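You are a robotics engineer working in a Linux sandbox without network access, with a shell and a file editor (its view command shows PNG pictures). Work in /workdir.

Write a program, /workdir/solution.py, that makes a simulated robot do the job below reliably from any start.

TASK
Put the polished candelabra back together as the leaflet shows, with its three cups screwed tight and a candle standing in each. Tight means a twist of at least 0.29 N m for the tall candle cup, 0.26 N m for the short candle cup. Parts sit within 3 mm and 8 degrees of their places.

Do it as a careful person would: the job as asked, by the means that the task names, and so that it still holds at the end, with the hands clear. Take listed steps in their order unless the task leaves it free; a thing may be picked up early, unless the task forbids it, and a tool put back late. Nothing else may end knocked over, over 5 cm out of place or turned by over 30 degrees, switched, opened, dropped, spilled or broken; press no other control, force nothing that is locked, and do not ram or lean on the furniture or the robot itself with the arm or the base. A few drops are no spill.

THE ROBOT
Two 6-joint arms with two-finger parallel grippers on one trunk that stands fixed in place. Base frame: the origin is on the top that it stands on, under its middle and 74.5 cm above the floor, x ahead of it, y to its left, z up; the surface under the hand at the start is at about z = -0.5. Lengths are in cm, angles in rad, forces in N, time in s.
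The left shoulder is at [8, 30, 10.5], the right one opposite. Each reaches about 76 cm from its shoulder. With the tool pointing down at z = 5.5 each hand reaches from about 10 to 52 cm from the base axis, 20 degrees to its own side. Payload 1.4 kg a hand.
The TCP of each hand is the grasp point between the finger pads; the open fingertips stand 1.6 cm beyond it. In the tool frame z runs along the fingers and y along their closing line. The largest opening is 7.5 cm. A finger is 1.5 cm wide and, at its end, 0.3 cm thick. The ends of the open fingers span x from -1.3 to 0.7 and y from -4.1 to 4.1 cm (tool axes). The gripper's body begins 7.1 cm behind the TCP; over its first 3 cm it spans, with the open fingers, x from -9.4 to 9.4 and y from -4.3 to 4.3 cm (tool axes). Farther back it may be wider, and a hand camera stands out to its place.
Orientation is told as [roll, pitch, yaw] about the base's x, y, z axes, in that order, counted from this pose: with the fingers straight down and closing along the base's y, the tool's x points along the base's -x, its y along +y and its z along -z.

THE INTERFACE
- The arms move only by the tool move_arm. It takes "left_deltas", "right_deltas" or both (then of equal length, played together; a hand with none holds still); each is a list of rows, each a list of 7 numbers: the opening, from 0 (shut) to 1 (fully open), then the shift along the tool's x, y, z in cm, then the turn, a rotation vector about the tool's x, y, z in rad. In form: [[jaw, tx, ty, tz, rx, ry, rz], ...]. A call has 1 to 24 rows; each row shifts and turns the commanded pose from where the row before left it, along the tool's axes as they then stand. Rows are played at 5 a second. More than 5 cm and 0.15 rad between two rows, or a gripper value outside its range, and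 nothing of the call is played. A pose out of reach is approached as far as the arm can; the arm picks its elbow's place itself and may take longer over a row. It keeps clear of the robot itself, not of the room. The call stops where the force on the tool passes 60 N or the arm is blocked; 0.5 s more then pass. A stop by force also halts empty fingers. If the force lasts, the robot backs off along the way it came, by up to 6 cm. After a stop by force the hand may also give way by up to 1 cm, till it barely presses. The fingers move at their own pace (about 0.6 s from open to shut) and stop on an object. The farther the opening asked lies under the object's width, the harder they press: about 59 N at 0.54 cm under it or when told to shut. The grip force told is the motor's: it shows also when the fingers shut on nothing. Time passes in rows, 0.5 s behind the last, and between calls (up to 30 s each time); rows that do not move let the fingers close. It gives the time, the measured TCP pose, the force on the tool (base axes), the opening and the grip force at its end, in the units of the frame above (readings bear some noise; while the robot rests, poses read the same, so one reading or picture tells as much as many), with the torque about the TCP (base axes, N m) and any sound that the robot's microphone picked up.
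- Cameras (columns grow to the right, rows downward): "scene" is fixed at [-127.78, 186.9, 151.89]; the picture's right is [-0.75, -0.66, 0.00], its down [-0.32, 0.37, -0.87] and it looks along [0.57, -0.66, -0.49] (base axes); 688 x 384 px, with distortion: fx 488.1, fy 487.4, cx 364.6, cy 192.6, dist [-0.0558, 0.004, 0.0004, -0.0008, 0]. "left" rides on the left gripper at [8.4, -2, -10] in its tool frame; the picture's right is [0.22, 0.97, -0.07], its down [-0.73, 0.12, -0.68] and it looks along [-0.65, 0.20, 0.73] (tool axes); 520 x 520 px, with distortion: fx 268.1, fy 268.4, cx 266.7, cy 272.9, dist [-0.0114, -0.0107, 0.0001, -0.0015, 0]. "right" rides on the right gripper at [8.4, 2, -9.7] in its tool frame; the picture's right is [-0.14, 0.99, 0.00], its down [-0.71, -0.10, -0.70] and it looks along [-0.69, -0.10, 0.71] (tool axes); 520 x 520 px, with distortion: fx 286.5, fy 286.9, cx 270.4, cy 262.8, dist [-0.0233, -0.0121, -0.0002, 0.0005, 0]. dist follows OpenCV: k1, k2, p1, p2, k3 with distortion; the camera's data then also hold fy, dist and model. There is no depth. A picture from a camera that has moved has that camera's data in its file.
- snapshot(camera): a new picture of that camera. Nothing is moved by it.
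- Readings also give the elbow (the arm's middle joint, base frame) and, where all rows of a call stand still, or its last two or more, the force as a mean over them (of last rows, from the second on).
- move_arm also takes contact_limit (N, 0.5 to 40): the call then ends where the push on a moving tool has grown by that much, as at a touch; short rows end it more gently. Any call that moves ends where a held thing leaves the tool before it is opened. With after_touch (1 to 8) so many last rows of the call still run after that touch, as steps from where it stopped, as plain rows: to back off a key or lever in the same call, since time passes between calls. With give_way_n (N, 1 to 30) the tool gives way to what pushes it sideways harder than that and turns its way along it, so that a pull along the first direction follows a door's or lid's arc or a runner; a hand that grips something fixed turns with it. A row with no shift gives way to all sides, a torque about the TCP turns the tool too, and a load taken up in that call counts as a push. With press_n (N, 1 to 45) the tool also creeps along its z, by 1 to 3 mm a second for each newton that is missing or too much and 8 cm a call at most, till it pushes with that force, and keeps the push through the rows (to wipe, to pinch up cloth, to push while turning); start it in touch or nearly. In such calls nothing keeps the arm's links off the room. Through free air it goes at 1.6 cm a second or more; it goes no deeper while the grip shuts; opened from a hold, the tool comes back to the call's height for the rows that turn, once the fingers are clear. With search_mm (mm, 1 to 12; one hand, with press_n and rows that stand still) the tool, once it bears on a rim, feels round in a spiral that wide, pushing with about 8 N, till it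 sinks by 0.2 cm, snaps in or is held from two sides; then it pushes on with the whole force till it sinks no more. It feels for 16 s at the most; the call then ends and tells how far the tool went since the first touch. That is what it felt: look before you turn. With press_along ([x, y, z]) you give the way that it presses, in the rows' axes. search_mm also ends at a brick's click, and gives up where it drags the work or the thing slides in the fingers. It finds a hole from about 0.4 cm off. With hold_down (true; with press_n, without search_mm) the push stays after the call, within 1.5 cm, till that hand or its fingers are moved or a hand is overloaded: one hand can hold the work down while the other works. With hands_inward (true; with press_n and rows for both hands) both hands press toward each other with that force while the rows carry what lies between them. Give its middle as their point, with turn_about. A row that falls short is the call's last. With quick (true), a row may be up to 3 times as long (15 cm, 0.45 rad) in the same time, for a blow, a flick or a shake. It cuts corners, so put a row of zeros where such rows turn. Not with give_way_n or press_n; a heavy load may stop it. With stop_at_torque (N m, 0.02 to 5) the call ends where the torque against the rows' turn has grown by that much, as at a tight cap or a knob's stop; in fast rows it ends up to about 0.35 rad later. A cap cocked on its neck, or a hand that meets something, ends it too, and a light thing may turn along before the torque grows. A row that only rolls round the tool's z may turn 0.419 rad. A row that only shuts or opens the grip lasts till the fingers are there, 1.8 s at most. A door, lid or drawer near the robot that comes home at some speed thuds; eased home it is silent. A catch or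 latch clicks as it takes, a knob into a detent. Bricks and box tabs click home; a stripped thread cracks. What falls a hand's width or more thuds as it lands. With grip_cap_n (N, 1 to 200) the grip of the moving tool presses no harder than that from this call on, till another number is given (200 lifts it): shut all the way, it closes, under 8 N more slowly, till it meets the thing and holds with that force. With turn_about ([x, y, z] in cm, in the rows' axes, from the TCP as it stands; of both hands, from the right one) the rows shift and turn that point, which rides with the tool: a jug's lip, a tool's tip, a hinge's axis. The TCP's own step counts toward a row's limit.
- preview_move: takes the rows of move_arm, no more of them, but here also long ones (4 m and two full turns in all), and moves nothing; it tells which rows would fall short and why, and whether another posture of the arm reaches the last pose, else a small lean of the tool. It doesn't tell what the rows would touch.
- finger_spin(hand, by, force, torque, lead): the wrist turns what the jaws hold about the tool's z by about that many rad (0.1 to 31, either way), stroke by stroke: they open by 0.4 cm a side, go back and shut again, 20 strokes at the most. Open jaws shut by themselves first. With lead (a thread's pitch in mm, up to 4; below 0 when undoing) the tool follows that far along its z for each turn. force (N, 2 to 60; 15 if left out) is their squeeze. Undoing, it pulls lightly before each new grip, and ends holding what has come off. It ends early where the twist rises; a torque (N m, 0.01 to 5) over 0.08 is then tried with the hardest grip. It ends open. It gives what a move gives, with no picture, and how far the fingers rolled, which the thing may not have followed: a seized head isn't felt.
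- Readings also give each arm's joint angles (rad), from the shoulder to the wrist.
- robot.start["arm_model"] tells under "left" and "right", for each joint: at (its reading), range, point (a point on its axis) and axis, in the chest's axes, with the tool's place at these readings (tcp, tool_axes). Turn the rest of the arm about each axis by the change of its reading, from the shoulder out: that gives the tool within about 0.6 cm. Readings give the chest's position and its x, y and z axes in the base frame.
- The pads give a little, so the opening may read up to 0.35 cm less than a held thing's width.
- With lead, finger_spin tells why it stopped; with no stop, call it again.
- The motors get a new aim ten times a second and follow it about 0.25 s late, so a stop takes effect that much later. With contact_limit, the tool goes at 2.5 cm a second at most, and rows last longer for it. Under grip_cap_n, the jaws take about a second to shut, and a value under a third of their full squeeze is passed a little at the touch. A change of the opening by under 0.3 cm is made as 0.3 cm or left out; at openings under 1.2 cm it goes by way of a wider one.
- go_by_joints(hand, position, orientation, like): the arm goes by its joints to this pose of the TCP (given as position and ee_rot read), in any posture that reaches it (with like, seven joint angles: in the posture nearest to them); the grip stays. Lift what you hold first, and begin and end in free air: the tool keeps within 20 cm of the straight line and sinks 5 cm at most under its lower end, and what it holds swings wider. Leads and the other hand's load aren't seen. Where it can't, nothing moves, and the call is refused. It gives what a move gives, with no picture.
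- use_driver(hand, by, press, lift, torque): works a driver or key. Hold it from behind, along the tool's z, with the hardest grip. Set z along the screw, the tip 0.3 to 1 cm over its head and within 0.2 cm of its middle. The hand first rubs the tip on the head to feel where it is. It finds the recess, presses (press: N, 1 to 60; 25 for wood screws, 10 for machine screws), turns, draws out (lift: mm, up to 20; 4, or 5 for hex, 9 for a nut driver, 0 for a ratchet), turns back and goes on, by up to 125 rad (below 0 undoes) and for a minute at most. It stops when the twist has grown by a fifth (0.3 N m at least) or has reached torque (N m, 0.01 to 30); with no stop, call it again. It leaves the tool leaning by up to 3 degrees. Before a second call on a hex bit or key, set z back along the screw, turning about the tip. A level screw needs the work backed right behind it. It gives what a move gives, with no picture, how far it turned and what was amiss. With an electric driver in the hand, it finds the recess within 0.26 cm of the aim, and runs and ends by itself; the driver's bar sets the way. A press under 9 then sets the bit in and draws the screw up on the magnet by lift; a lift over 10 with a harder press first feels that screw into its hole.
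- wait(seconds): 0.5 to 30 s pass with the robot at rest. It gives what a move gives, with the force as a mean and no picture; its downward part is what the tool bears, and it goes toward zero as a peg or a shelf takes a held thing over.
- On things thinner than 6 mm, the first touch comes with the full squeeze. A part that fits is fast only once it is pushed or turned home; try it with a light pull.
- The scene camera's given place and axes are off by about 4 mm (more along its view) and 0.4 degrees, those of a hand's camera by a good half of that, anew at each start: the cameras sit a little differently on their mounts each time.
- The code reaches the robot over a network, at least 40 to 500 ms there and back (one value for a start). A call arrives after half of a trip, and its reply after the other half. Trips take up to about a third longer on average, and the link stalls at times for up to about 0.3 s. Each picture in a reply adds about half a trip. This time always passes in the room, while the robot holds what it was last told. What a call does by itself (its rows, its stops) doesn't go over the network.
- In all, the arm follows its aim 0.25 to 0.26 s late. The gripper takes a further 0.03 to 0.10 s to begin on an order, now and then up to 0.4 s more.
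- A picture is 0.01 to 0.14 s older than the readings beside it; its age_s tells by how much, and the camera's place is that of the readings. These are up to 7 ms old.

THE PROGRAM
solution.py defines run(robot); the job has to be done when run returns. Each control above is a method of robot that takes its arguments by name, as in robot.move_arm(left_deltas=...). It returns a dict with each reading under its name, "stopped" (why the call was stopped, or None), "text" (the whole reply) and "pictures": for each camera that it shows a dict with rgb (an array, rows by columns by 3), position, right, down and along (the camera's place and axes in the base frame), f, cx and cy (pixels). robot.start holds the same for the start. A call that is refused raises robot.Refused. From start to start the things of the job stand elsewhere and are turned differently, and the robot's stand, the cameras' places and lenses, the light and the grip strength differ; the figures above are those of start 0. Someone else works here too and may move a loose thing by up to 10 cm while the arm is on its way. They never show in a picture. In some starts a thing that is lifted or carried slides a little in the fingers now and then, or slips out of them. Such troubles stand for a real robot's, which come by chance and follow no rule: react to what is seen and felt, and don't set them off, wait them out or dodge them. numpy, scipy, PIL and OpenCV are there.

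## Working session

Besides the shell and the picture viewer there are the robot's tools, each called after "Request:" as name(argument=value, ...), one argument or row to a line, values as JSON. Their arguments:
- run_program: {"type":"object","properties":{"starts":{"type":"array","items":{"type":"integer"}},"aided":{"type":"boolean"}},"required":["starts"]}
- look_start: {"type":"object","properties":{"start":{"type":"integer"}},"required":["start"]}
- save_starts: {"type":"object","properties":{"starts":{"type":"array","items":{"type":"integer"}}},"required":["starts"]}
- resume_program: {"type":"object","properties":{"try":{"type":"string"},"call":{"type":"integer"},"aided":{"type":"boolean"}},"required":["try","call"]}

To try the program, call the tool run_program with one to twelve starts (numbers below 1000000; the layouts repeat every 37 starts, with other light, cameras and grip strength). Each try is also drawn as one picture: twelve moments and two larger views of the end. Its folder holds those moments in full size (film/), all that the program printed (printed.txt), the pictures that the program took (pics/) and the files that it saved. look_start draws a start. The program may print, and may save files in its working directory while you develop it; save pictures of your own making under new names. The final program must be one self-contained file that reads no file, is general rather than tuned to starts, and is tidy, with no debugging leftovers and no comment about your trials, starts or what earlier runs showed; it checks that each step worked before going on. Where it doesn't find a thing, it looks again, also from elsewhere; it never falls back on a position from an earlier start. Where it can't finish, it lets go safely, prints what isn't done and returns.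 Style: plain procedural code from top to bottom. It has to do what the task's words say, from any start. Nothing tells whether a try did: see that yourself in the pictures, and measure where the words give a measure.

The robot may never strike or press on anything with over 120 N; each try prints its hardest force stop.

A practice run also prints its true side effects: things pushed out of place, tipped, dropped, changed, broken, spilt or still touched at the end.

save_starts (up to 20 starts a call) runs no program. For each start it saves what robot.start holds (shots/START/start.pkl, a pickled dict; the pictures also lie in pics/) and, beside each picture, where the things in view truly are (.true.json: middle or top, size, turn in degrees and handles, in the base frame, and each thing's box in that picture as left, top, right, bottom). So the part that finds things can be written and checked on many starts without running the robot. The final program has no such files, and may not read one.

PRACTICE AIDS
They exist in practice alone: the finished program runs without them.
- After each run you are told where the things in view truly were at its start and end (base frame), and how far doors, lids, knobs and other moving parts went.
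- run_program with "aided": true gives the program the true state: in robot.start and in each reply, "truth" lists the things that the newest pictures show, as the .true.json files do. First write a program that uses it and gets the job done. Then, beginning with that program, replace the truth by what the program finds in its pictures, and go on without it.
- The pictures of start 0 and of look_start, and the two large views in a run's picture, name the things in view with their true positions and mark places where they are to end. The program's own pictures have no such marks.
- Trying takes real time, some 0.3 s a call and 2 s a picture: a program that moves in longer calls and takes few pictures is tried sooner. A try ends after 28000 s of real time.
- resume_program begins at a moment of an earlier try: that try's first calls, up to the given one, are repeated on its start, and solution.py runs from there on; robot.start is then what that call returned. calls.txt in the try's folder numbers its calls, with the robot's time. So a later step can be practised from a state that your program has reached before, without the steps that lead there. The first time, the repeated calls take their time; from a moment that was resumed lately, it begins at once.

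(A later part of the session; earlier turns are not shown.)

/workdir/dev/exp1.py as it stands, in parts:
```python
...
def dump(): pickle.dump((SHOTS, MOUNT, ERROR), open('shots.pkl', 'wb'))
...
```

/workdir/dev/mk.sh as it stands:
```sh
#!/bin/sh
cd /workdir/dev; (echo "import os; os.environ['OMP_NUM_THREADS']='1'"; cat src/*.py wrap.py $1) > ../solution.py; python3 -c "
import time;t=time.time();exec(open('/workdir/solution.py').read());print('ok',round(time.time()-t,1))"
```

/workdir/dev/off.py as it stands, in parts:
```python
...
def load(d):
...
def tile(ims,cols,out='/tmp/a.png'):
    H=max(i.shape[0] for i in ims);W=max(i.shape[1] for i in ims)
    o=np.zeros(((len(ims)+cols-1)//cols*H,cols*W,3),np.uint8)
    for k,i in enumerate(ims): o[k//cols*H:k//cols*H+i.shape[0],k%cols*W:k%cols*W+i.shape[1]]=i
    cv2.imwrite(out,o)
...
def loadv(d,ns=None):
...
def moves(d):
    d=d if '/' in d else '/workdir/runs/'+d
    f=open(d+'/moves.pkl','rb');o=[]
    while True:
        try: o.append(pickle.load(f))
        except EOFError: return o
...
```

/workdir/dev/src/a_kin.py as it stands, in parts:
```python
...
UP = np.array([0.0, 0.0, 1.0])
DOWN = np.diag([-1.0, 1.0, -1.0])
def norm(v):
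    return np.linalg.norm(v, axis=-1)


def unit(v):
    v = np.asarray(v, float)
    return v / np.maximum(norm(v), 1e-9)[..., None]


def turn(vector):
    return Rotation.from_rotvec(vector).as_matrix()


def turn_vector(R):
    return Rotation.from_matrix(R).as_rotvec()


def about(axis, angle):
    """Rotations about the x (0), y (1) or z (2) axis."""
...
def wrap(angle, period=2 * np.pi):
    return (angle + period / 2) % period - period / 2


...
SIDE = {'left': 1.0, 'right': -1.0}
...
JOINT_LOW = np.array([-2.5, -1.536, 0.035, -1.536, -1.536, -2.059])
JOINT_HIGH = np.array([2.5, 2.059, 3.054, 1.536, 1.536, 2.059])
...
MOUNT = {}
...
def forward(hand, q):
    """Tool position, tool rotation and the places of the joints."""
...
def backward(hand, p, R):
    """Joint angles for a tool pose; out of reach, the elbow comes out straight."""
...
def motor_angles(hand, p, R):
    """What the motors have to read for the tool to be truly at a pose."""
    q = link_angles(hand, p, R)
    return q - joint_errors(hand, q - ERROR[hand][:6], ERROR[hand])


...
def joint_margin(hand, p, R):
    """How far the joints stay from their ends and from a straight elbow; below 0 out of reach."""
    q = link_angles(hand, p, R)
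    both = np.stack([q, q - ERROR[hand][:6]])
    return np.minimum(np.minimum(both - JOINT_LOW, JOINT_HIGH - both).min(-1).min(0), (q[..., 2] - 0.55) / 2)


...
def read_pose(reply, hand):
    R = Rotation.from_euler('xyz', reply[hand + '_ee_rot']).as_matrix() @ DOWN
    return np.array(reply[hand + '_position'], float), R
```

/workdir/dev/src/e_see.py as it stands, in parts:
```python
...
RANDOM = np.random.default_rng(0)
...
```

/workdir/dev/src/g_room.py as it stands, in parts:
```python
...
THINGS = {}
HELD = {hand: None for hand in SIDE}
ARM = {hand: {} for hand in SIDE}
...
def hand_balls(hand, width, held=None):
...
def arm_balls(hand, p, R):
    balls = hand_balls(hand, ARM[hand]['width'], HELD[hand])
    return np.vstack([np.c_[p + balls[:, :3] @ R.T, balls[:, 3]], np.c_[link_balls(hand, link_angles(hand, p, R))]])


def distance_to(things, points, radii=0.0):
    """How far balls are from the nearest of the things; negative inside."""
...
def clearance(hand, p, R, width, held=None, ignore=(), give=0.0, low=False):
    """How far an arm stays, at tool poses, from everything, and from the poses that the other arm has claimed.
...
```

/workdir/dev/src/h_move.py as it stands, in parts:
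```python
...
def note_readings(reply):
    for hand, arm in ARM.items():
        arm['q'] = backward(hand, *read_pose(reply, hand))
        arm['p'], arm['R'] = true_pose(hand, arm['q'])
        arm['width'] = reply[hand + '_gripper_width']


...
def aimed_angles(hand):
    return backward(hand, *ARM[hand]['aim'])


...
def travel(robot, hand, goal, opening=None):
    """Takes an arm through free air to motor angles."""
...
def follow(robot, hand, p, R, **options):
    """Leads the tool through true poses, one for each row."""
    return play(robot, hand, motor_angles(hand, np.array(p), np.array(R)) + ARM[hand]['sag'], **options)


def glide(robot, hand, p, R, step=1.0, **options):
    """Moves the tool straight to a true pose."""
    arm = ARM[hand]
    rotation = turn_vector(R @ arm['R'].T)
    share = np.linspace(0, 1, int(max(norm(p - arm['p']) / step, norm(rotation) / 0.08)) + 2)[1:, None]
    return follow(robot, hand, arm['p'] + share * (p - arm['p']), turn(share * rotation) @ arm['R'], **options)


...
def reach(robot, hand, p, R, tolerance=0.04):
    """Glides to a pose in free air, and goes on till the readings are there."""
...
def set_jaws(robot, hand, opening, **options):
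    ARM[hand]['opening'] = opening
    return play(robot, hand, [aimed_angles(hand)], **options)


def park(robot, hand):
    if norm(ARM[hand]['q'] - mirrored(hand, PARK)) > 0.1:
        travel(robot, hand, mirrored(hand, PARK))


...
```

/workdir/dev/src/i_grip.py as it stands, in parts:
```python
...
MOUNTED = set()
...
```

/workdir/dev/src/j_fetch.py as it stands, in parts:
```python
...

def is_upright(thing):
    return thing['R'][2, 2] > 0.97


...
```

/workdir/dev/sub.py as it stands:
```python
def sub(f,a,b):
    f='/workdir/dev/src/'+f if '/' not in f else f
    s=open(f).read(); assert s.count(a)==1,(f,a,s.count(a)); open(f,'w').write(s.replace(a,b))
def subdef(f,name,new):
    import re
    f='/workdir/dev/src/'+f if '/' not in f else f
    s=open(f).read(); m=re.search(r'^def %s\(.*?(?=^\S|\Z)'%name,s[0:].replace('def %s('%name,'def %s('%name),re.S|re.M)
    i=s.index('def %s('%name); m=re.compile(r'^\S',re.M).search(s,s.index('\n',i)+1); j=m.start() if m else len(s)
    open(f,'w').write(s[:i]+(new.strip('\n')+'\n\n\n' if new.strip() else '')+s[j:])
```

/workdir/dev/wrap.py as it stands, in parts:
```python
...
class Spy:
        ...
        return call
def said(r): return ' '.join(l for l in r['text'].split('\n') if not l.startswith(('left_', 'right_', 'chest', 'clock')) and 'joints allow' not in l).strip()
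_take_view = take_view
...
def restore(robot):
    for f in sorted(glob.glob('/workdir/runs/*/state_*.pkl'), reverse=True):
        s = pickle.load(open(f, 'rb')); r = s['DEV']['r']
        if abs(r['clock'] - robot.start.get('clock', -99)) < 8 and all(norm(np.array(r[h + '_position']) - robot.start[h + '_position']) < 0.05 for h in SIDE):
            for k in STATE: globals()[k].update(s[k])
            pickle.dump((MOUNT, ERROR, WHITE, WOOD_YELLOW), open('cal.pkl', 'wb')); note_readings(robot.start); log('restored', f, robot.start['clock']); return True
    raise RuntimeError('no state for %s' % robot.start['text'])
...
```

Request:
run_program(
  starts=[2,8,9],
  aided=true,
)

```text
start 2: the program ran to its end; ended at 218 s after 99 calls; force stops 1, the hardest at 60 N; side effects: cand stem is still touched; picture: runs/016_start2/film.png
truly, at the start (base frame, cm): turned stem middle [10.2, 7.8, 2.5], turned -57.0 degrees; scrolled arm middle [42.3, 31.9, 1.6], turned 106.0 degrees; short striped candle middle [45.1, -6.9, 6.3], turned -5.0 degrees; drip pan middle [31.2, 32.1, 1.0], turned 2.0 degrees; short striped candle middle [45.8, -12.3, 6.3], turned -87.0 degrees; drip pan middle [36.7, -1.0, 1.0], turned 167.0 degrees; short striped candle middle [46.6, -17.6, 6.3], turned -101.0 degrees; tall candle cup middle [14.4, -4.7, 2.2], turned -77.0 degrees; short candle cup middle [32.0, -22.2, 1.8], turned 153.0 degrees; candelabra foot middle [32.5, 11.2, 6.2], turned -82.0 degrees; yellow t-shirt middle [31.0, -47.6, 1.7], its own corners (two of the hem, then the upper outer ends) [[26.3, -50.6, -0.2], [31.3, -47.0, -0.3], [35.1, -53.3, -0.4], [25.0, -36.8, -0.3]], the middle of its top edge [35.0, -43.5, -0.3], 22% lying open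; green project board middle [32.5, 11.2, 1.1], turned -82.0 degrees; candelabra leaflet middle [61.3, 14.9, 12.8], turned -81.0 degrees
truly, at the end (base frame, cm): turned stem middle [10.6, 7.9, 2.5], turned -58.0 degrees; scrolled arm middle [42.3, 31.9, 1.6], turned 106.0 degrees; short striped candle middle [45.1, -6.9, 6.3], turned -5.0 degrees; drip pan middle [31.2, 32.1, 1.0], turned 2.0 degrees; short striped candle middle [45.8, -12.3, 6.3], turned -87.0 degrees; drip pan middle [36.7, -1.0, 1.0], turned 167.0 degrees; short striped candle middle [46.6, -17.6, 6.3], turned -101.0 degrees; tall candle cup middle [14.4, -4.7, 2.2], turned -77.0 degrees; short candle cup middle [32.0, -22.2, 1.8], turned 153.0 degrees; candelabra foot middle [32.5, 11.2, 6.2], turned -82.0 degrees; green project board middle [32.5, 11.2, 1.1], turned -82.0 degrees; yellow t-shirt middle [31.0, -47.6, 1.7], its own corners (two of the hem, then the upper outer ends) [[26.3, -50.6, -0.2], [31.3, -47.0, -0.3], [35.1, -53.3, -0.4], [25.0, -36.8, -0.3]], the middle of its top edge [35.0, -43.5, -0.3], 22% lying open

start 8: the program ran to its end; ended at 112 s after 51 calls; force stops 0; side effects: cand stem is still touched; picture: runs/016_start8/film.png
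truly, at the start (base frame, cm): turned stem middle [20.9, 4.7, 3.1], turned 75.0 degrees; scrolled arm middle [42.3, 19.6, 1.4], turned 90.0 degrees; short striped candle middle [47.5, -22.3, 6.0], turned 15.0 degrees; drip pan middle [35.4, 18.1, 0.8], turned -153.0 degrees; short striped candle middle [48.0, -27.6, 6.0], turned -59.0 degrees; drip pan middle [47.7, 1.0, 0.8], turned 72.0 degrees; short striped candle middle [48.4, -32.9, 6.0], turned -39.0 degrees; tall candle cup middle [12.3, -1.4, 2.0], turned 31.0 degrees; short candle cup middle [16.3, 19.7, 1.0], turned 139.0 degrees; short candle cup middle [28.0, -10.6, 1.6], turned -57.0 degrees; green project board middle [36.3, -3.9, 1.0], turned -85.0 degrees; candelabra foot middle [36.3, -3.9, 5.9], turned -85.0 degrees; tumbler middle [25.5, 60.6, 21.4], turned 167.0 degrees; yellow t-shirt middle [31.4, -62.6, 1.6], its own corners (two of the hem, then the upper outer ends) [[26.6, -65.3, -0.3], [31.7, -62.0, -0.5], [35.2, -68.5, -0.5], [26.1, -51.5, -0.5]], the middle of its top edge [35.6, -58.7, -0.4], 22% lying open; candelabra leaflet middle [64.7, -0.8, 12.6], turned -83.0 degrees; citrus press middle [42.4, 73.2, 30.4], turned -136.0 degrees
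truly, at the end (base frame, cm): turned stem middle [20.8, 4.7, 3.1], turned 75.0 degrees; scrolled arm middle [42.3, 19.6, 1.4], turned 90.0 degrees; short striped candle middle [47.5, -22.3, 6.0], turned 15.0 degrees; drip pan middle [35.4, 18.1, 0.8], turned -153.0 degrees; short striped candle middle [48.0, -27.6, 6.0], turned -59.0 degrees; drip pan middle [47.7, 1.0, 0.8], turned 72.0 degrees; short striped candle middle [48.4, -32.9, 6.0], turned -39.0 degrees; tall candle cup middle [12.3, -1.4, 2.0], turned 31.0 degrees; short candle cup middle [28.0, -10.6, 1.6], turned -57.0 degrees; candelabra foot middle [36.3, -3.9, 5.9], turned -85.0 degrees; green project board middle [36.3, -3.9, 1.0], turned -85.0 degrees; candelabra leaflet middle [64.7, -0.8, 12.6], turned -83.0 degrees

start 9: the program ran to its end; ended at 115 s after 52 calls; force stops 0; side effects: cand stem is still touched; picture: runs/016_start9/film.png
truly, at the start (base frame, cm): turned stem middle [20.9, 1.0, 2.7], turned -151.0 degrees; scrolled arm middle [48.0, 23.7, 1.1], turned -87.0 degrees; short striped candle middle [43.3, -17.0, 5.5], turned -69.0 degrees; drip pan middle [48.3, -2.4, 0.5], turned -112.0 degrees; short striped candle middle [42.8, -22.1, 5.5], turned 172.0 degrees; drip pan middle [34.2, -11.0, 0.5], turned 36.0 degrees; short striped candle middle [42.3, -27.1, 5.5], turned -73.0 degrees; tall candle cup middle [18.5, -21.9, 2.5], turned 117.0 degrees; short candle cup middle [26.8, 30.4, 1.3], turned -64.0 degrees; short candle cup middle [24.6, 11.9, 1.3], turned -130.0 degrees; candelabra foot middle [36.0, 2.3, 5.4], turned -96.0 degrees; green project board middle [36.0, 2.3, 0.7], turned -96.0 degrees; yellow t-shirt middle [20.3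, -54.4, 1.3], its own corners (two of the hem, then the upper outer ends) [[15.0, -56.2, -0.6], [20.7, -53.8, -0.7], [22.9, -60.9, -0.8], [17.1, -42.5, -0.7]], the middle of its top edge [25.2, -51.4, -0.7], 22% lying open; candelabra leaflet middle [64.0, -0.6, 12.4], turned -96.0 degrees
truly, at the end (base frame, cm): turned stem middle [20.9, 0.9, 2.7], turned -152.0 degrees; scrolled arm middle [48.0, 23.7, 1.1], turned -87.0 degrees; short striped candle middle [43.3, -17.0, 5.5], turned -69.0 degrees; drip pan middle [48.3, -2.4, 0.5], turned -112.0 degrees; short striped candle middle [42.8, -22.1, 5.5], turned 172.0 degrees; drip pan middle [34.2, -11.0, 0.5], turned 36.0 degrees; short striped candle middle [42.3, -27.1, 5.5], turned -73.0 degrees; tall candle cup middle [18.5, -21.9, 2.5], turned 117.0 degrees; short candle cup middle [26.8, 30.4, 1.3], turned -64.0 degrees; short candle cup middle [24.6, 11.9, 1.3], turned -130.0 degrees; candelabra foot middle [36.0, 2.3, 5.4], turned -96.0 degrees; green project board middle [36.0, 2.3, 0.7], turned -96.0 degrees; candelabra leaflet middle [64.0, -0.6, 12.4], turned -96.0 degrees
```

```bash
cd /workdir/runs; cut -c1-220 016_start2/log.txt | head -40; tail -12 016_start8/log.txt | cut -c1-200
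```

```text
[38 76s c11] board [31.83 11.15  0.7 ] 1.0352878327180592 [array([ 5.63, 29.51, -0.02]), array([  5.9 , -30.02,  -0.05])]
[38 76s c11]    foot [ 0.03 -0.05 -0.05] [ 0.  -0.   0.4] 0.67 yaw 0.4
[38 76s c11] candle 0.86 [19.11  9.5  -0.12] [-0. -0.  1.]
[38 76s c11] candle 0.86 [24.36  9.53 -0.03] [-0. -0.  1.]
[38 76s c11] candle 0.88 [29.59  9.5  -0.13] [-0. -0.  1.]
[38 76s c23] found stem [9.51 7.59 2.75] [-0. -0.  1.]
[38 76s c23] found arm [41.57 31.83  2.08] [0.01 0.01 1.  ]
[38 76s c23] found tall cup [13.71 -4.97  2.4 ] [-0. -0.  1.]
[38 76s c23] found left pan [30.47 32.01  1.24] [-0.   -0.01  1.  ]
[38 76s c23] found right pan [36.01 -1.11  1.28] [-0.    0.01  1.  ]
[38 76s c23] found left cup [25.21 23.14  2.14] [0.4  0.88 0.23]
[38 76s c23] found right cup [ 31.41 -22.47   2.09] [0.44 0.87 0.23]
[38 76s c23] found left candle [44.42 -7.03  6.52] [-0. -0.  1.]
[38 76s c23] found middle candle [ 45.21 -12.41   6.62] [-0. -0.  1.]
[38 76s c23] found right candle [ 45.97 -17.77   6.51] [-0. -0.  1.]
[38 76s c23] SAVE survey
[38 76s c23] plan stem left [ 2.2 -0.1  0.4  3.5  0.6  0. ] -0.3 None
[41 104s c24] pick look stem 16 0.87 [ 0.14  0.04 -0.  ] [ 0.  -0.   0.9]
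[47 111s c24] SAID stopped in row 1 (left hand): the force on the tool passed its limit at 60 N (the readings are from after the stop) (hand on the robot's body); the commanded pose is now the measured one stops so far: 
[47 111s c24] TROUBLE stem a move was stopped: stopped in row 1 (left hand): the force on the tool passed its limit at 60 N (the readings are from after the stop) (hand on the robot's body); the commanded pose is now the
[48 113s c24] SAID None stops so far: 1, the hardest at 60 N
[49 115s c24] SAID None stops so far: 1, the hardest at 60 N
[50 117s c24] SAID None stops so far: 1, the hardest at 60 N
[51 120s c24] SAID None stops so far: 1, the hardest at 60 N
[52 122s c24] SAID None stops so far: 1, the hardest at 60 N
[53 126s c24] SAID None stops so far: 1, the hardest at 60 N
[55 130s c24] SAID None stops so far: 1, the hardest at 60 N
[57 133s c24] SAID None stops so far: 1, the hardest at 60 N
[59 136s c24] SAID None stops so far: 1, the hardest at 60 N
[61 142s c24] SAID None stops so far: 1, the hardest at 60 N
[63 146s c24] SAID None stops so far: 1, the hardest at 60 N
[65 149s c24] SAID None stops so far: 1, the hardest at 60 N
[67 154s c24] SAID None stops so far: 1, the hardest at 60 N
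[68 158s c24] SAID None stops so far: 1, the hardest at 60 N
[70 162s c24] SAID None stops so far: 1, the hardest at 60 N
[72 164s c24] SAID None stops so far: 1, the hardest at 60 N
[74 168s c24] SAID None stops so far: 1, the hardest at 60 N
[76 174s c24] SAID None stops so far: 1, the hardest at 60 N
[78 178s c25] SAID None stops so far: 1, the hardest at 60 N
[80 182s c25] SAID None stops so far: 1, the hardest at 60 N
    ~~~~~^^^^^^^^^^^^^
  File "solution.py", line 1636, in mount
    hand = fetch(robot, name)
  File "solution.py", line 1306, in fetch
    pick_up(robot, hand, name, around, grip)
    ~~~~~~~^^^^^^^^^^^^^^^^^^^^^^^^^^^^^^^^^
  File "solution.py", line 1231, in pick_up
    note_held(hand, THINGS.pop(name), (p, R))
    ^^^^^^^^^
NameError: name 'note_held' is not defined

[51 112s c26] END []
```

```bash
cd /workdir/dev; cat > /tmp/e.py <<'E'
exec(open('/workdir/dev/sub.py').read())
sub('j_fetch.py','def is_upright(','''def held_thing(hand, tool=None):
    p, R = tool or (ARM[hand]['p'], ARM[hand]['R'])
    return dict(HELD[hand], p=p + R @ HELD[hand]['p'], R=R @ HELD[hand]['R'])


def note_held(hand, thing, tool):
    HELD[hand] = dict(thing, p=(thing['p'] - tool[0]) @ tool[1], R=tool[1].T @ thing['R'])


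def is_upright(''')
sub('/workdir/dev/wrap.py',"'chest', 'clock'))","'chest', 'clock', 'stops so far'))")
E
python3 /tmp/e.py; python3 -m pyflakes --version; cat >> off.py <<'E'
def state(run,call):
    s=pickle.load(open('/workdir/runs/%s/state_%d.pkl'%(run,call),'rb')); THINGS.clear(); MOUNTED.clear()
    for k in s: globals().setdefault(k,{}).update(s[k])
def log(*a): print(*a)
E
cat > /tmp/v1.py <<'E'
exec(open('/workdir/dev/off.py').read())
state('016_start2',38); h='left'
for c,n,kw,aim,r in moves('016_start2'):
    if 40<=c<=48 or c>92:
        note_readings(r); a=ARM[h]; B=arm_balls(h,a['p'],a['R']); d=norm(B[:,:2])-B[:,3]; k=d.argmin(); G={x:distance_to([THINGS[x]],B[:56,:3],B[:56,3]).min().round(1) for x in ('mast','left plate','left column')}
        print(c,a['p'],read_pose(r,h)[0]-aim[h][0],r[h+'_ft_force'],k,B[k],'%.1f'%d[k],*G.values())
V=loadv('016_start2',[16]); tile([V[0]['rgb'][:,:,::-1]],1)
E
OMP_NUM_THREADS=1 python3 /tmp/v1.py
```

```text
40 [9.38 7.87 7.4 ] [0.01 0.01 0.06] [-0.7, -0.3, 1.0] 42 [ 7.34  5.61 18.5   2.2 ] 7.0 3.6 7.1 3.8
42 [9.45 7.89 7.38] [-0.06 -0.01 -0.  ] [-0.8, -0.1, 0.3] 42 [ 7.43  5.62 18.48  2.2 ] 7.1 3.7 7.0 3.8
43 [9.2  8.08 2.73] [-0.32  0.16  0.38] [2.0, -2.4, 23.5] 42 [ 7.32  5.66 13.83  2.2 ] 7.1 2.9 2.7 3.5
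44 [9.16 8.28 2.47] [-0.61  0.47  0.42] [4.1, -0.4, 36.0] 42 [ 7.34  5.83 13.58  2.2 ] 7.2 3.0 2.5 3.3
45 [9.08 8.33 2.35] [-0.98  0.7   0.4 ] [3.5, -2.6, 50.3] 42 [ 7.21  5.77 13.41  2.2 ] 7.0 2.9 2.5 3.3
46 [9.08 8.37 2.31] [-1.14  0.44  0.64] [5.5, -0.6, 56.5] 42 [ 7.23  5.79 13.38  2.2 ] 7.1 2.9 2.5 3.3
47 [8.84 8.02 2.74] [-1.33 -0.14  1.38] [2.7, -1.0, 19.5] 42 [ 7.07  5.65 13.87  2.2 ] 6.9 2.6 2.8 3.4
48 [9.72 8.19 6.07] [ 0.1   0.22 -0.63] [0.9, -0.3, -1.0] 42 [ 7.71  5.59 17.11  2.2 ] 7.3 3.6 6.0 3.7
94 [9.79 8.43 2.83] [ 0.83 -0.1   2.31] [0.7, 0.5, -0.8] 42 [ 7.49  5.9  13.83  2.2 ] 7.3 3.4 2.8 2.7
95 [9.79 8.43 2.83] [ 0.77 -0.15  2.39] [-0.2, 0.1, -0.5] 42 [ 7.49  5.9  13.83  2.2 ] 7.3 3.4 2.8 2.7
96 [9.79 8.43 2.83] [ 0.72 -0.19  2.47] [0.3, -0.7, 0.7] 42 [ 7.49  5.9  13.83  2.2 ] 7.3 3.4 2.8 2.7
97 [9.79 8.43 2.83] [ 0.68 -0.24  2.56] [1.3, 0.5, -0.8] 42 [ 7.49  5.9  13.83  2.2 ] 7.3 3.4 2.8 2.7
98 [9.78 8.44 2.82] [ 0.63 -0.27  2.63] [-0.1, -0.3, -0.4] 42 [ 7.48  5.91 13.82  2.2 ] 7.3 3.4 2.8 2.7
99 [9.81 8.35 2.8 ] [ 0.65 -0.36  2.61] [1.2, -0.4, 1.2] 42 [ 7.48  5.79 13.79  2.2 ] 7.3 3.6 2.8 2.8
python3.13: No module named pyflakes
```

```bash
cd /workdir/dev; cat > /tmp/v1.py <<'E'
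exec(open('/workdir/dev/off.py').read())
state('016_start2',38); h='left'
for c,n,kw,aim,r in moves('016_start2'):
    if c in (44,45,46):
        note_readings(r); a=ARM[h]; F,T=np.array(r[h+'_ft_force']),np.array(r[h+'_ft_torque']); x=a['p']+100*np.cross(F,T)/(F@F); B=arm_balls(h,a['p'],a['R'])
        print(c,F,T,'line through',x,'camera ball',B[55],'q',a['q'])
print(B[-4:],MOUNT[h][0],THINGS['left plate']['p']); print(a['R'])
for z in range(0,12,2): print(z,(x+unit(F)*(z-x[2])-a['p'])@a['R'])
E
OMP_NUM_THREADS=1 python3 /tmp/v1.py; grep -v SAID ../runs/016_start2/log.txt | sed -n '32,42p' | cut -c1-200; ls ../runs/016_start2/film; python3 -c "
import pickle;s=pickle.load(open('/workdir/shots/37/start.pkl','rb'));print(s.keys(), s['arm_model'].keys(), s['arm_model']['left'].keys() if isinstance(s['arm_model']['left'],dict) else '')"
```

```text
44 [ 4.1 -0.4 36. ] [ 4.18  2.03 -0.38] line through [ 3.61 19.86  3.23] camera ball [ 2.49 19.65  6.29  2.7 ] q [-1.52 -0.52  2.66  0.39 -0.16 -0.26]
45 [ 3.5 -2.6 50.3] [ 5.88  2.86 -0.54] line through [ 3.49 20.01  3.34] camera ball [ 2.45 19.7   6.27  2.7 ] q [-1.52 -0.51  2.66  0.39 -0.16 -0.26]
46 [ 5.5 -0.6 56.5] [ 6.58  3.21 -0.6 ] line through [ 3.46 20.    2.98] camera ball [ 2.46 19.72  6.26  2.7 ] q [-1.52 -0.51  2.66  0.39 -0.16 -0.26]
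[[ 6.83 21.83 26.74  3.9 ]
 [ 7.08 17.09 25.03  4.4 ]
 [ 7.44 10.28 20.51  3.3 ]
 [ 7.57  7.72 22.06  3.3 ]] [ 7.96 -1.79 -9.37] [ 5.63 29.51 -0.02]
[[-0.32  0.93  0.2 ]
 [ 0.78  0.37 -0.5 ]
 [-0.54 -0.   -0.84]]
0 [12.21 -1.12 -5.09]
2 [11.06 -0.95 -6.72]
4 [ 9.91 -0.79 -8.34]
6 [ 8.76 -0.62 -9.97]
8 [  7.61  -0.45 -11.6 ]
10 [  6.46  -0.28 -13.23]
[82 186s c37] found middle candle [ 45.18 -12.43   6.61] [ 0.   -0.01  1.  ]
[82 186s c37] found right candle [ 45.93 -17.77   6.52] [-0.   -0.01  1.  ]
[83 200s c37] plan stem left [ 2.2 -0.1  0.4  3.5  0.6  0. ] -0.4 None
[86 205s c37] pick look stem 31 0.89 [0.12 0.05 0.03] [-0.   0.1 -3.1]
[93 212s c37] pick look stem 32 0.87 [ 0.   -0.08 -0.02] [-0.2 -0.  -7.5]
[98 216s c37] at grip [0.23 0.59 0.52] lag [ 0.63 -0.27  2.63] F [-0.1 -0.3 -0.4] T [-0.01 -0.03 -0.01] w 5.20 g 0
[99 218s c37] shut [0.25 0.5  0.5 ] lag [ 0.65 -0.36  2.61] F [ 1.2 -0.4  1.2] T [-0.02  0.05  0.01] w 3.66 g 51
[99 218s c37] CRASH Traceback (most recent call last):
  File "solution.py", line 1719, in run
    mount(robot, name); break
    ~~~~~^^^^^^^^^^^^^
00_0s.png
01_13s.png
02_26s.png
03_43s.png
04_57s.png
05_72s.png
06_115s.png
07_130s.png
08_149s.png
09_168s.png
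10_200s.png
11_218s.png
dict_keys(['stopped', 'text', 'clock', 'left_position', 'left_ee_rot', 'left_ft_force', 'left_ft_torque', 'left_gripper_width', 'left_grasp_force', 'left_joint angles', 'left_elbow', 'right_position', 'right_ee_rot', 'right_ft_force', 'right_ft_torque', 'right_gripper_width', 'right_grasp_force', 'right_joint angles', 'right_elbow', 'chest position', 'chest axes', 'pictures', 'arm_model']) dict_keys(['left', 'right']) dict_keys(['at', 'range', 'point', 'axis', 'slides', 'tcp', 'tool_axes'])
```

```bash
cd /workdir/dev; cat > exp5.py <<'E'
def probe(robot, h, p, R, d, n, tag):
    try: travel(robot, h, motor_angles(h, p, R))
    except Trouble as e: log(tag, e); return
    reach(robot, h, p, R, 0.1); d = np.array(d, float)
    for k in range(1, n):
        r = follow(robot, h, [p + 0.3 * k * d], [R]); lag = (p + 0.3 * k * d - ARM[h]['p']) @ d; F, T = np.array(r[h + '_ft_force']), np.array(r[h + '_ft_torque'])
        if lag > 0.9 or norm(F) > 9: break
    a = ARM[h]; B = arm_balls(h, a['p'], a['R']); i = (B[:, :3] @ d + B[:, 3])[:56].argmax()
    log(tag, 'k', k, 'lag %.2f' % lag, 'F', F, 'line', a['p'] + 100 * np.cross(F, T) / (F @ F), 'ball', i, B[i], 'read-true', read_pose(r, h)[0] - a['p'], [l for l in r['text'].split('\n') if 'joints allow' in l])
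    glide(robot, h, p, R)
def best_R(h, tip, d):
    R = Rotation.random(6000, random_state=1).as_matrix(); R = R[R[:, :, 2] @ d > 0.85]; p = tip - 1.6 * R[:, :, 2]; R = R[joint_margin(h, p, R) > 0.08]; p = tip - 1.6 * R[:, :, 2]
    k = (clearance(h, p, R, 0.5, give=4) ).argmax(); return p[k], R[k]
def run(robot):
    robot = Spy(robot); restore(robot); h = 'left'; set_jaws(robot, h, 0.5); z = THINGS['board']['p'][2]; log('board z', z)
    for tip, d in [((6, 19.5, 7), -UP), ((8.8, 22, 8), -UP), ((3.5, 3, 11), -UP), ((0, 9, 9), (0, -1, 0)), ((0, 8, 16), (0, -1, 0)), ((0, 8, 26), (0, -1, 0))]:
        try: probe(robot, h, *best_R(h, np.array(tip, float), np.array(d, float)), d, 26, str(tip))
        except ValueError: log(tip, 'no pose')
    for tilt, roll in (1.0, 0), (1.5, 0), (1.3, 0.7), (1.3, -0.7):
        R = about(2, np.pi / 2 + np.pi / 2 + 0.25) @ about(2, np.pi) @ about(1, -tilt) @ DOWN @ about(2, roll); c = hand_balls(h, 1)[55, :3]
        p = np.array([36, 39, z + 7]) - R @ c; log(p, joint_margin(h, p, R), clearance(h, p[None], R[None], 1))
        if joint_margin(h, p, R) > 0: probe(robot, h, p, R, -UP, 22, 'cam %s %s' % (tilt, roll))
    park(robot, h)
E
./mk.sh exp5.py
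```

```text
ok 0.6
```

Request:
resume_program(
  try="016_start2",
  call=38,
)

```text
start 2: the program ran to its end; ended at 357 s after 256 calls; force stops 0; side effects: none; picture: runs/017_start2/film.png
truly, at the start (base frame, cm): turned stem middle [10.2, 7.8, 2.5], turned -57.0 degrees; scrolled arm middle [42.3, 31.9, 1.6], turned 106.0 degrees; short striped candle middle [45.1, -6.9, 6.3], turned -5.0 degrees; drip pan middle [31.2, 32.1, 1.0], turned 2.0 degrees; short striped candle middle [45.8, -12.3, 6.3], turned -87.0 degrees; drip pan middle [36.7, -1.0, 1.0], turned 167.0 degrees; short striped candle middle [46.6, -17.6, 6.3], turned -101.0 degrees; tall candle cup middle [14.4, -4.7, 2.2], turned -77.0 degrees; short candle cup middle [32.0, -22.2, 1.8], turned 153.0 degrees; candelabra foot middle [32.5, 11.2, 6.2], turned -82.0 degrees; yellow t-shirt middle [31.0, -47.6, 1.7], its own corners (two of the hem, then the upper outer ends) [[26.3, -50.6, -0.2], [31.3, -47.0, -0.3], [35.1, -53.3, -0.4], [25.0, -36.8, -0.3]], the middle of its top edge [35.0, -43.5, -0.3], 22% lying open; green project board middle [32.5, 11.2, 1.1], turned -82.0 degrees; candelabra leaflet middle [61.3, 14.9, 12.8], turned -81.0 degrees
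truly, at the end (base frame, cm): turned stem middle [10.2, 7.8, 2.5], turned -57.0 degrees; scrolled arm middle [42.3, 31.9, 1.6], turned 106.0 degrees; short striped candle middle [45.1, -6.9, 6.3], turned -5.0 degrees; drip pan middle [31.3, 32.1, 1.0], turned 2.0 degrees; short striped candle middle [45.8, -12.3, 6.3], turned -87.0 degrees; drip pan middle [36.7, -1.0, 1.0], turned 167.0 degrees; short striped candle middle [46.6, -17.6, 6.3], turned -101.0 degrees; tall candle cup middle [14.4, -4.7, 2.2], turned -77.0 degrees; short candle cup middle [26.0, 23.3, 1.8], turned 155.0 degrees; short candle cup middle [32.0, -22.2, 1.8], turned 153.0 degrees; yellow t-shirt middle [31.0, -47.6, 1.7], its own corners (two of the hem, then the upper outer ends) [[26.3, -50.6, -0.2], [31.3, -47.0, -0.3], [35.1, -53.3, -0.4], [25.0, -36.8, -0.3]], the middle of its top edge [35.0, -43.5, -0.3], 22% lying open
```

```bash
cd /workdir/runs; cat $(ls -d 0* | tail -1)/log.txt | cut -c1-420
```

```text
[38 76s c1] restored /workdir/runs/016_start2/state_38.pkl 76.2
[39 78s c1] board z 0.7043088853071857
[47 88s c1] SAID None left hand out of reach, approached as far as the arm can: row 1 (row 1: the arm would meet the robot's body; short by 0.4 cm and 0.0 rad)
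[48 89s c1] SAID None left hand out of reach, approached as far as the arm can: row 1 (row 1: the arm would meet the robot's body; short by 0.4 cm and 0.0 rad)
[48 89s c1] (6, 19.5, 7) k 5 lag 0.91 F [-0.2  0.3  0.3] line [ 6.18 16.04 11.11] ball 22 [ 5.79 19.16  6.58  0.3 ] read-true [-0.13 -0.92 -0.39] ["left joints allow a turn about the tool's z of: [0.873, -0.349]"]
[61 102s c1] SAID None left hand out of reach, approached as far as the arm can: row 1 (row 1: the arm would meet the robot's body; short by 0.3 cm and 0.0 rad)
[61 102s c1] (8.8, 22, 8) k 8 lag 0.98 F [ 0.5 -0.4  0.1] line [ 8.07 22.56 15.5 ] ball 22 [ 8.62 21.5   6.73  0.3 ] read-true [ 0.01 -0.91 -0.36] ["left joints allow a turn about the tool's z of: [0.175, -1.92]"]
[80 121s c1] (3.5, 3, 11) k 12 lag 0.97 F [-0.8 -0.7  0. ] line [ 3.25  4.72 11.06] ball 1 [3.94 3.58 8.4  0.3 ] read-true [-0.13 -0.94  0.53] ["left joints allow a turn about the tool's z of: [1.396, -1.222]"]
[110 153s c1] SAID None left hand out of reach, approached as far as the arm can: row 1 (row 1: the arm would meet the robot's body; short by 0.3 cm and 0.0 rad)
[111 154s c1] SAID None left hand out of reach, approached as far as the arm can: row 1 (row 1: the arm would meet the robot's body; short by 0.3 cm and 0.0 rad)
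[111 154s c1] (0, 9, 9) k 23 lag 1.18 F [ 0.2  0.8 -0.1] line [-1.38  4.65  8.61] ball 22 [-0.5   3.31 10.62  0.3 ] read-true [-0.69 -0.72  1.44] ["left joints allow a turn about the tool's z of: [0.698, 0.0]"]
[145 192s c1] (0, 8, 16) k 25 lag 0.84 F [ 0.1 -0.2 -0.6] line [ 3.11  0.75 18.5 ] ball 0 [ 1.06  1.29 17.35  0.3 ] read-true [-0.59 -0.42  1.85] ["left joints allow a turn about the tool's z of: [0.349, -3.84]"]
[177 225s c1] (0, 8, 26) k 25 lag 0.71 F [-1.1  0.3 -0.5] line [ 0.84  0.19 27.69] ball 1 [ 1.44  1.22 28.02  0.3 ] read-true [-0.42 -0.58  1.36] ["left joints allow a turn about the tool's z of: [1.745, -2.443]"]
[178 228s c1] [48.57 44.19  9.55] 0.8136865654647013 [0.06]
[206 259s c2] cam 1.0 0 k 21 lag 0.11 F [-0.1 -0.2  0.7] line [45.22 47.84  4.1 ] ball 55 [35.2  38.7   2.01  2.7 ] read-true [0.62 0.59 0.61] ["left joints allow a turn about the tool's z of: [1.92, -2.094]"]
[207 261s c2] [46.12 43.56 15.78] 0.4629622821030024 [1.68]
[234 289s c2] cam 1.5 0 k 20 lag 0.02 F [-4.4 -1.  11.5] line [33.62 39.67  4.99] ball 55 [34.97 38.84  2.1   2.7 ] read-true [0.13 0.42 0.93] ["left joints allow a turn about the tool's z of: [1.92, -2.094]"]
[235 291s c2] [48.76 37.9  12.63] 0.5768310369329281 [1.68]
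[263 319s c2] cam 1.3 0.7 k 21 lag -0.07 F [-5.  -6.1 14.5] line [33.95 37.79  1.46] ball 55 [34.58 38.87  1.76  2.7 ] read-true [0.35 0.19 0.86] ["left joints allow a turn about the tool's z of: [1.396, -2.793]"]
[264 322s c2] [45.31 48.76 10.26] 0.5766191603095523 [1.68]
[292 351s c2] cam 1.3 -0.7 k 21 lag -0.06 F [-2.7  1.5  5.3] line [33.39 37.97  1.05] ball 55 [35.24 38.35  2.03  2.7 ] read-true [0.15 0.64 0.58] ["left joints allow a turn about the tool's z of: [2.618, -1.396]"]
```

```bash
cd /workdir/dev
cat > exp5.py <<'E'
def run(robot):
    robot = Spy(robot); restore(robot); out = []
    for h in SIDE:
        s = SIDE[h]; n = 0
        while n < 130:
            tip = np.array([RANDOM.uniform(7, 17), s * RANDOM.uniform(-24, 44), 1.0]); R = turn(np.r_[RANDOM.normal(size=2) * 0.45, 0]) @ about(2, RANDOM.uniform(-3.2, 3.2)) @ DOWN
            hs = np.arange(6, -0.1, -0.4); P = tip + hs[:, None] * UP; Rs = np.tile(R, (len(P), 1, 1)); q = backward(h, P, Rs)
            if (q - JOINT_LOW).min() < 0.03 or (JOINT_HIGH - q).min() < 0.03 or q[:, 2].min() < 0.6: continue
            w = RANDOM.uniform(4, 6.5); a, b, _ = forward(h, np.linspace(aimed_angles(h), q[0], 9)[1:-1]); rows = []; lp, lR = ARM[h]['aim']
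            for p, Q in zip(np.vstack([a, P]), np.vstack([b, Rs])):
                rows.append([w / 7.5, *((p - lp) @ lR).tolist(), *turn_vector(lR.T @ Q).tolist()]); lp, lR = p, Q
            t = robot.r.preview_move(**{h + '_deltas': rows})['text']; out.append((h, w, P, R, t)); n += 1
    pickle.dump(out, open('prev.pkl', 'wb'))
E
./mk.sh exp5.py
```

```text
ok 0.6
```

Request:
resume_program(
  try="016_start2",
  call=38,
)

```text
start 2: the program ran to its end; ended at 124 s after 260 calls; force stops 0; side effects: none; picture: runs/018_start2/film.png
truly, at the start (base frame, cm): turned stem middle [10.2, 7.8, 2.5], turned -57.0 degrees; scrolled arm middle [42.3, 31.9, 1.6], turned 106.0 degrees; short striped candle middle [45.1, -6.9, 6.3], turned -5.0 degrees; drip pan middle [31.2, 32.1, 1.0], turned 2.0 degrees; short striped candle middle [45.8, -12.3, 6.3], turned -87.0 degrees; drip pan middle [36.7, -1.0, 1.0], turned 167.0 degrees; short striped candle middle [46.6, -17.6, 6.3], turned -101.0 degrees; tall candle cup middle [14.4, -4.7, 2.2], turned -77.0 degrees; short candle cup middle [32.0, -22.2, 1.8], turned 153.0 degrees; candelabra foot middle [32.5, 11.2, 6.2], turned -82.0 degrees; yellow t-shirt middle [31.0, -47.6, 1.7], its own corners (two of the hem, then the upper outer ends) [[26.3, -50.6, -0.2], [31.3, -47.0, -0.3], [35.1, -53.3, -0.4], [25.0, -36.8, -0.3]], the middle of its top edge [35.0, -43.5, -0.3], 22% lying open; green project board middle [32.5, 11.2, 1.1], turned -82.0 degrees; candelabra leaflet middle [61.3, 14.9, 12.8], turned -81.0 degrees
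truly, at the end (base frame, cm): turned stem middle [10.2, 7.8, 2.5], turned -57.0 degrees; scrolled arm middle [42.3, 31.9, 1.6], turned 106.0 degrees; short striped candle middle [45.1, -6.9, 6.3], turned -5.0 degrees; drip pan middle [31.2, 32.1, 1.0], turned 2.0 degrees; short striped candle middle [45.8, -12.3, 6.3], turned -87.0 degrees; drip pan middle [36.7, -1.0, 1.0], turned 167.0 degrees; short striped candle middle [46.6, -17.6, 6.3], turned -101.0 degrees; tall candle cup middle [14.4, -4.7, 2.2], turned -77.0 degrees; short candle cup middle [26.0, 23.3, 1.8], turned 155.0 degrees; short candle cup middle [32.0, -22.2, 1.8], turned 153.0 degrees; yellow t-shirt middle [31.0, -47.6, 1.7], its own corners (two of the hem, then the upper outer ends) [[26.3, -50.6, -0.2], [31.3, -47.0, -0.3], [35.1, -53.3, -0.4], [25.0, -36.8, -0.3]], the middle of its top edge [35.0, -43.5, -0.3], 22% lying open
```

```bash
cd /workdir/runs; python3 -c "
import pickle,re,collections
o=pickle.load(open('018_start2/prev.pkl','rb'))
for x in o[:6]: print(x[4][:500])
print(collections.Counter(m for x in o for m in set(re.findall(r'\d: ([a-z \']+)',x[4]))))"
```

```text
left hand would fall short: row 14, 15, 16, 17, 18, 19, 20, 21, 22, 23 (row 14: the arm would meet the robot's body; short by 0.4 cm and 0.0 rad; no clear posture reaches the last pose from here; it does with the tool turned by [0.07, 0.209, 0.122] rad about the base axes)
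left hand would fall short: row 8, 9, 10, 11, 12, 13, 14, 15, 16, 17, 18, 19, 20, 21, 22, 23 (row 8: the arm would meet the robot's body; short by 1.0 cm and 0.052 rad; no clear posture reaches the last pose from here; it does with the tool turned by [0.175, 0.192, -0.035] rad about the base axes)
left hand would fall short: row 8, 9, 10, 11, 12, 13, 14, 15, 16, 17, 18, 19, 20, 21, 22, 23 (row 8: the arm would meet the robot's body; short by 3.6 cm and 0.157 rad; no clear posture reaches the last pose from here; it does with the tool turned by [0.297, 0.384, 0.192] rad about the base axes)
every row is in reach
every row is in reach
left hand would fall short: row 6, 7, 8, 9, 10, 11, 12, 13, 14, 15, 16, 17, 18, 19, 20, 21, 22, 23 (row 6: the arm would meet the robot's body; short by 0.4 cm and 0.017 rad; no clear posture reaches the last pose from here)
Counter({"the arm would meet the robot's body": 155, 'the arm would meet the other arm': 2})
```

```bash
cd /workdir; ls dev dev/src; wc -l dev/src/*.py dev/*.py
```

```text
dev:
base.py
crop.py
exp0.py
exp1.py
exp2.py
exp3.py
exp4.py
exp5.py
fitkin.py
kin.py
lib3.py
main.py
mk.sh
mont.py
off.py
pick_survey.py
sfm.py
src
sub.py
wrap.py

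dev/src:
a_kin.py
b_cal.py
c_shape.py
d_models.py
e_see.py
f_find.py
g_room.py
h_move.py
i_grip.py
j_fetch.py
k_mount.py
l_run.py
   181 dev/src/a_kin.py
   121 dev/src/b_cal.py
    86 dev/src/c_shape.py
    50 dev/src/d_models.py
   169 dev/src/e_see.py
   157 dev/src/f_find.py
   129 dev/src/g_room.py
   147 dev/src/h_move.py
   128 dev/src/i_grip.py
   152 dev/src/j_fetch.py
   219 dev/src/k_mount.py
   113 dev/src/l_run.py
    60 dev/base.py
    16 dev/crop.py
    35 dev/exp0.py
    53 dev/exp1.py
    26 dev/exp2.py
    64 dev/exp3.py
    11 dev/exp4.py
    13 dev/exp5.py
    42 dev/fitkin.py
    68 dev/kin.py
    55 dev/lib3.py
    23 dev/main.py
    15 dev/mont.py
    81 dev/off.py
    55 dev/pick_survey.py
    53 dev/sfm.py
     9 dev/sub.py
    62 dev/wrap.py
  2393 total
```

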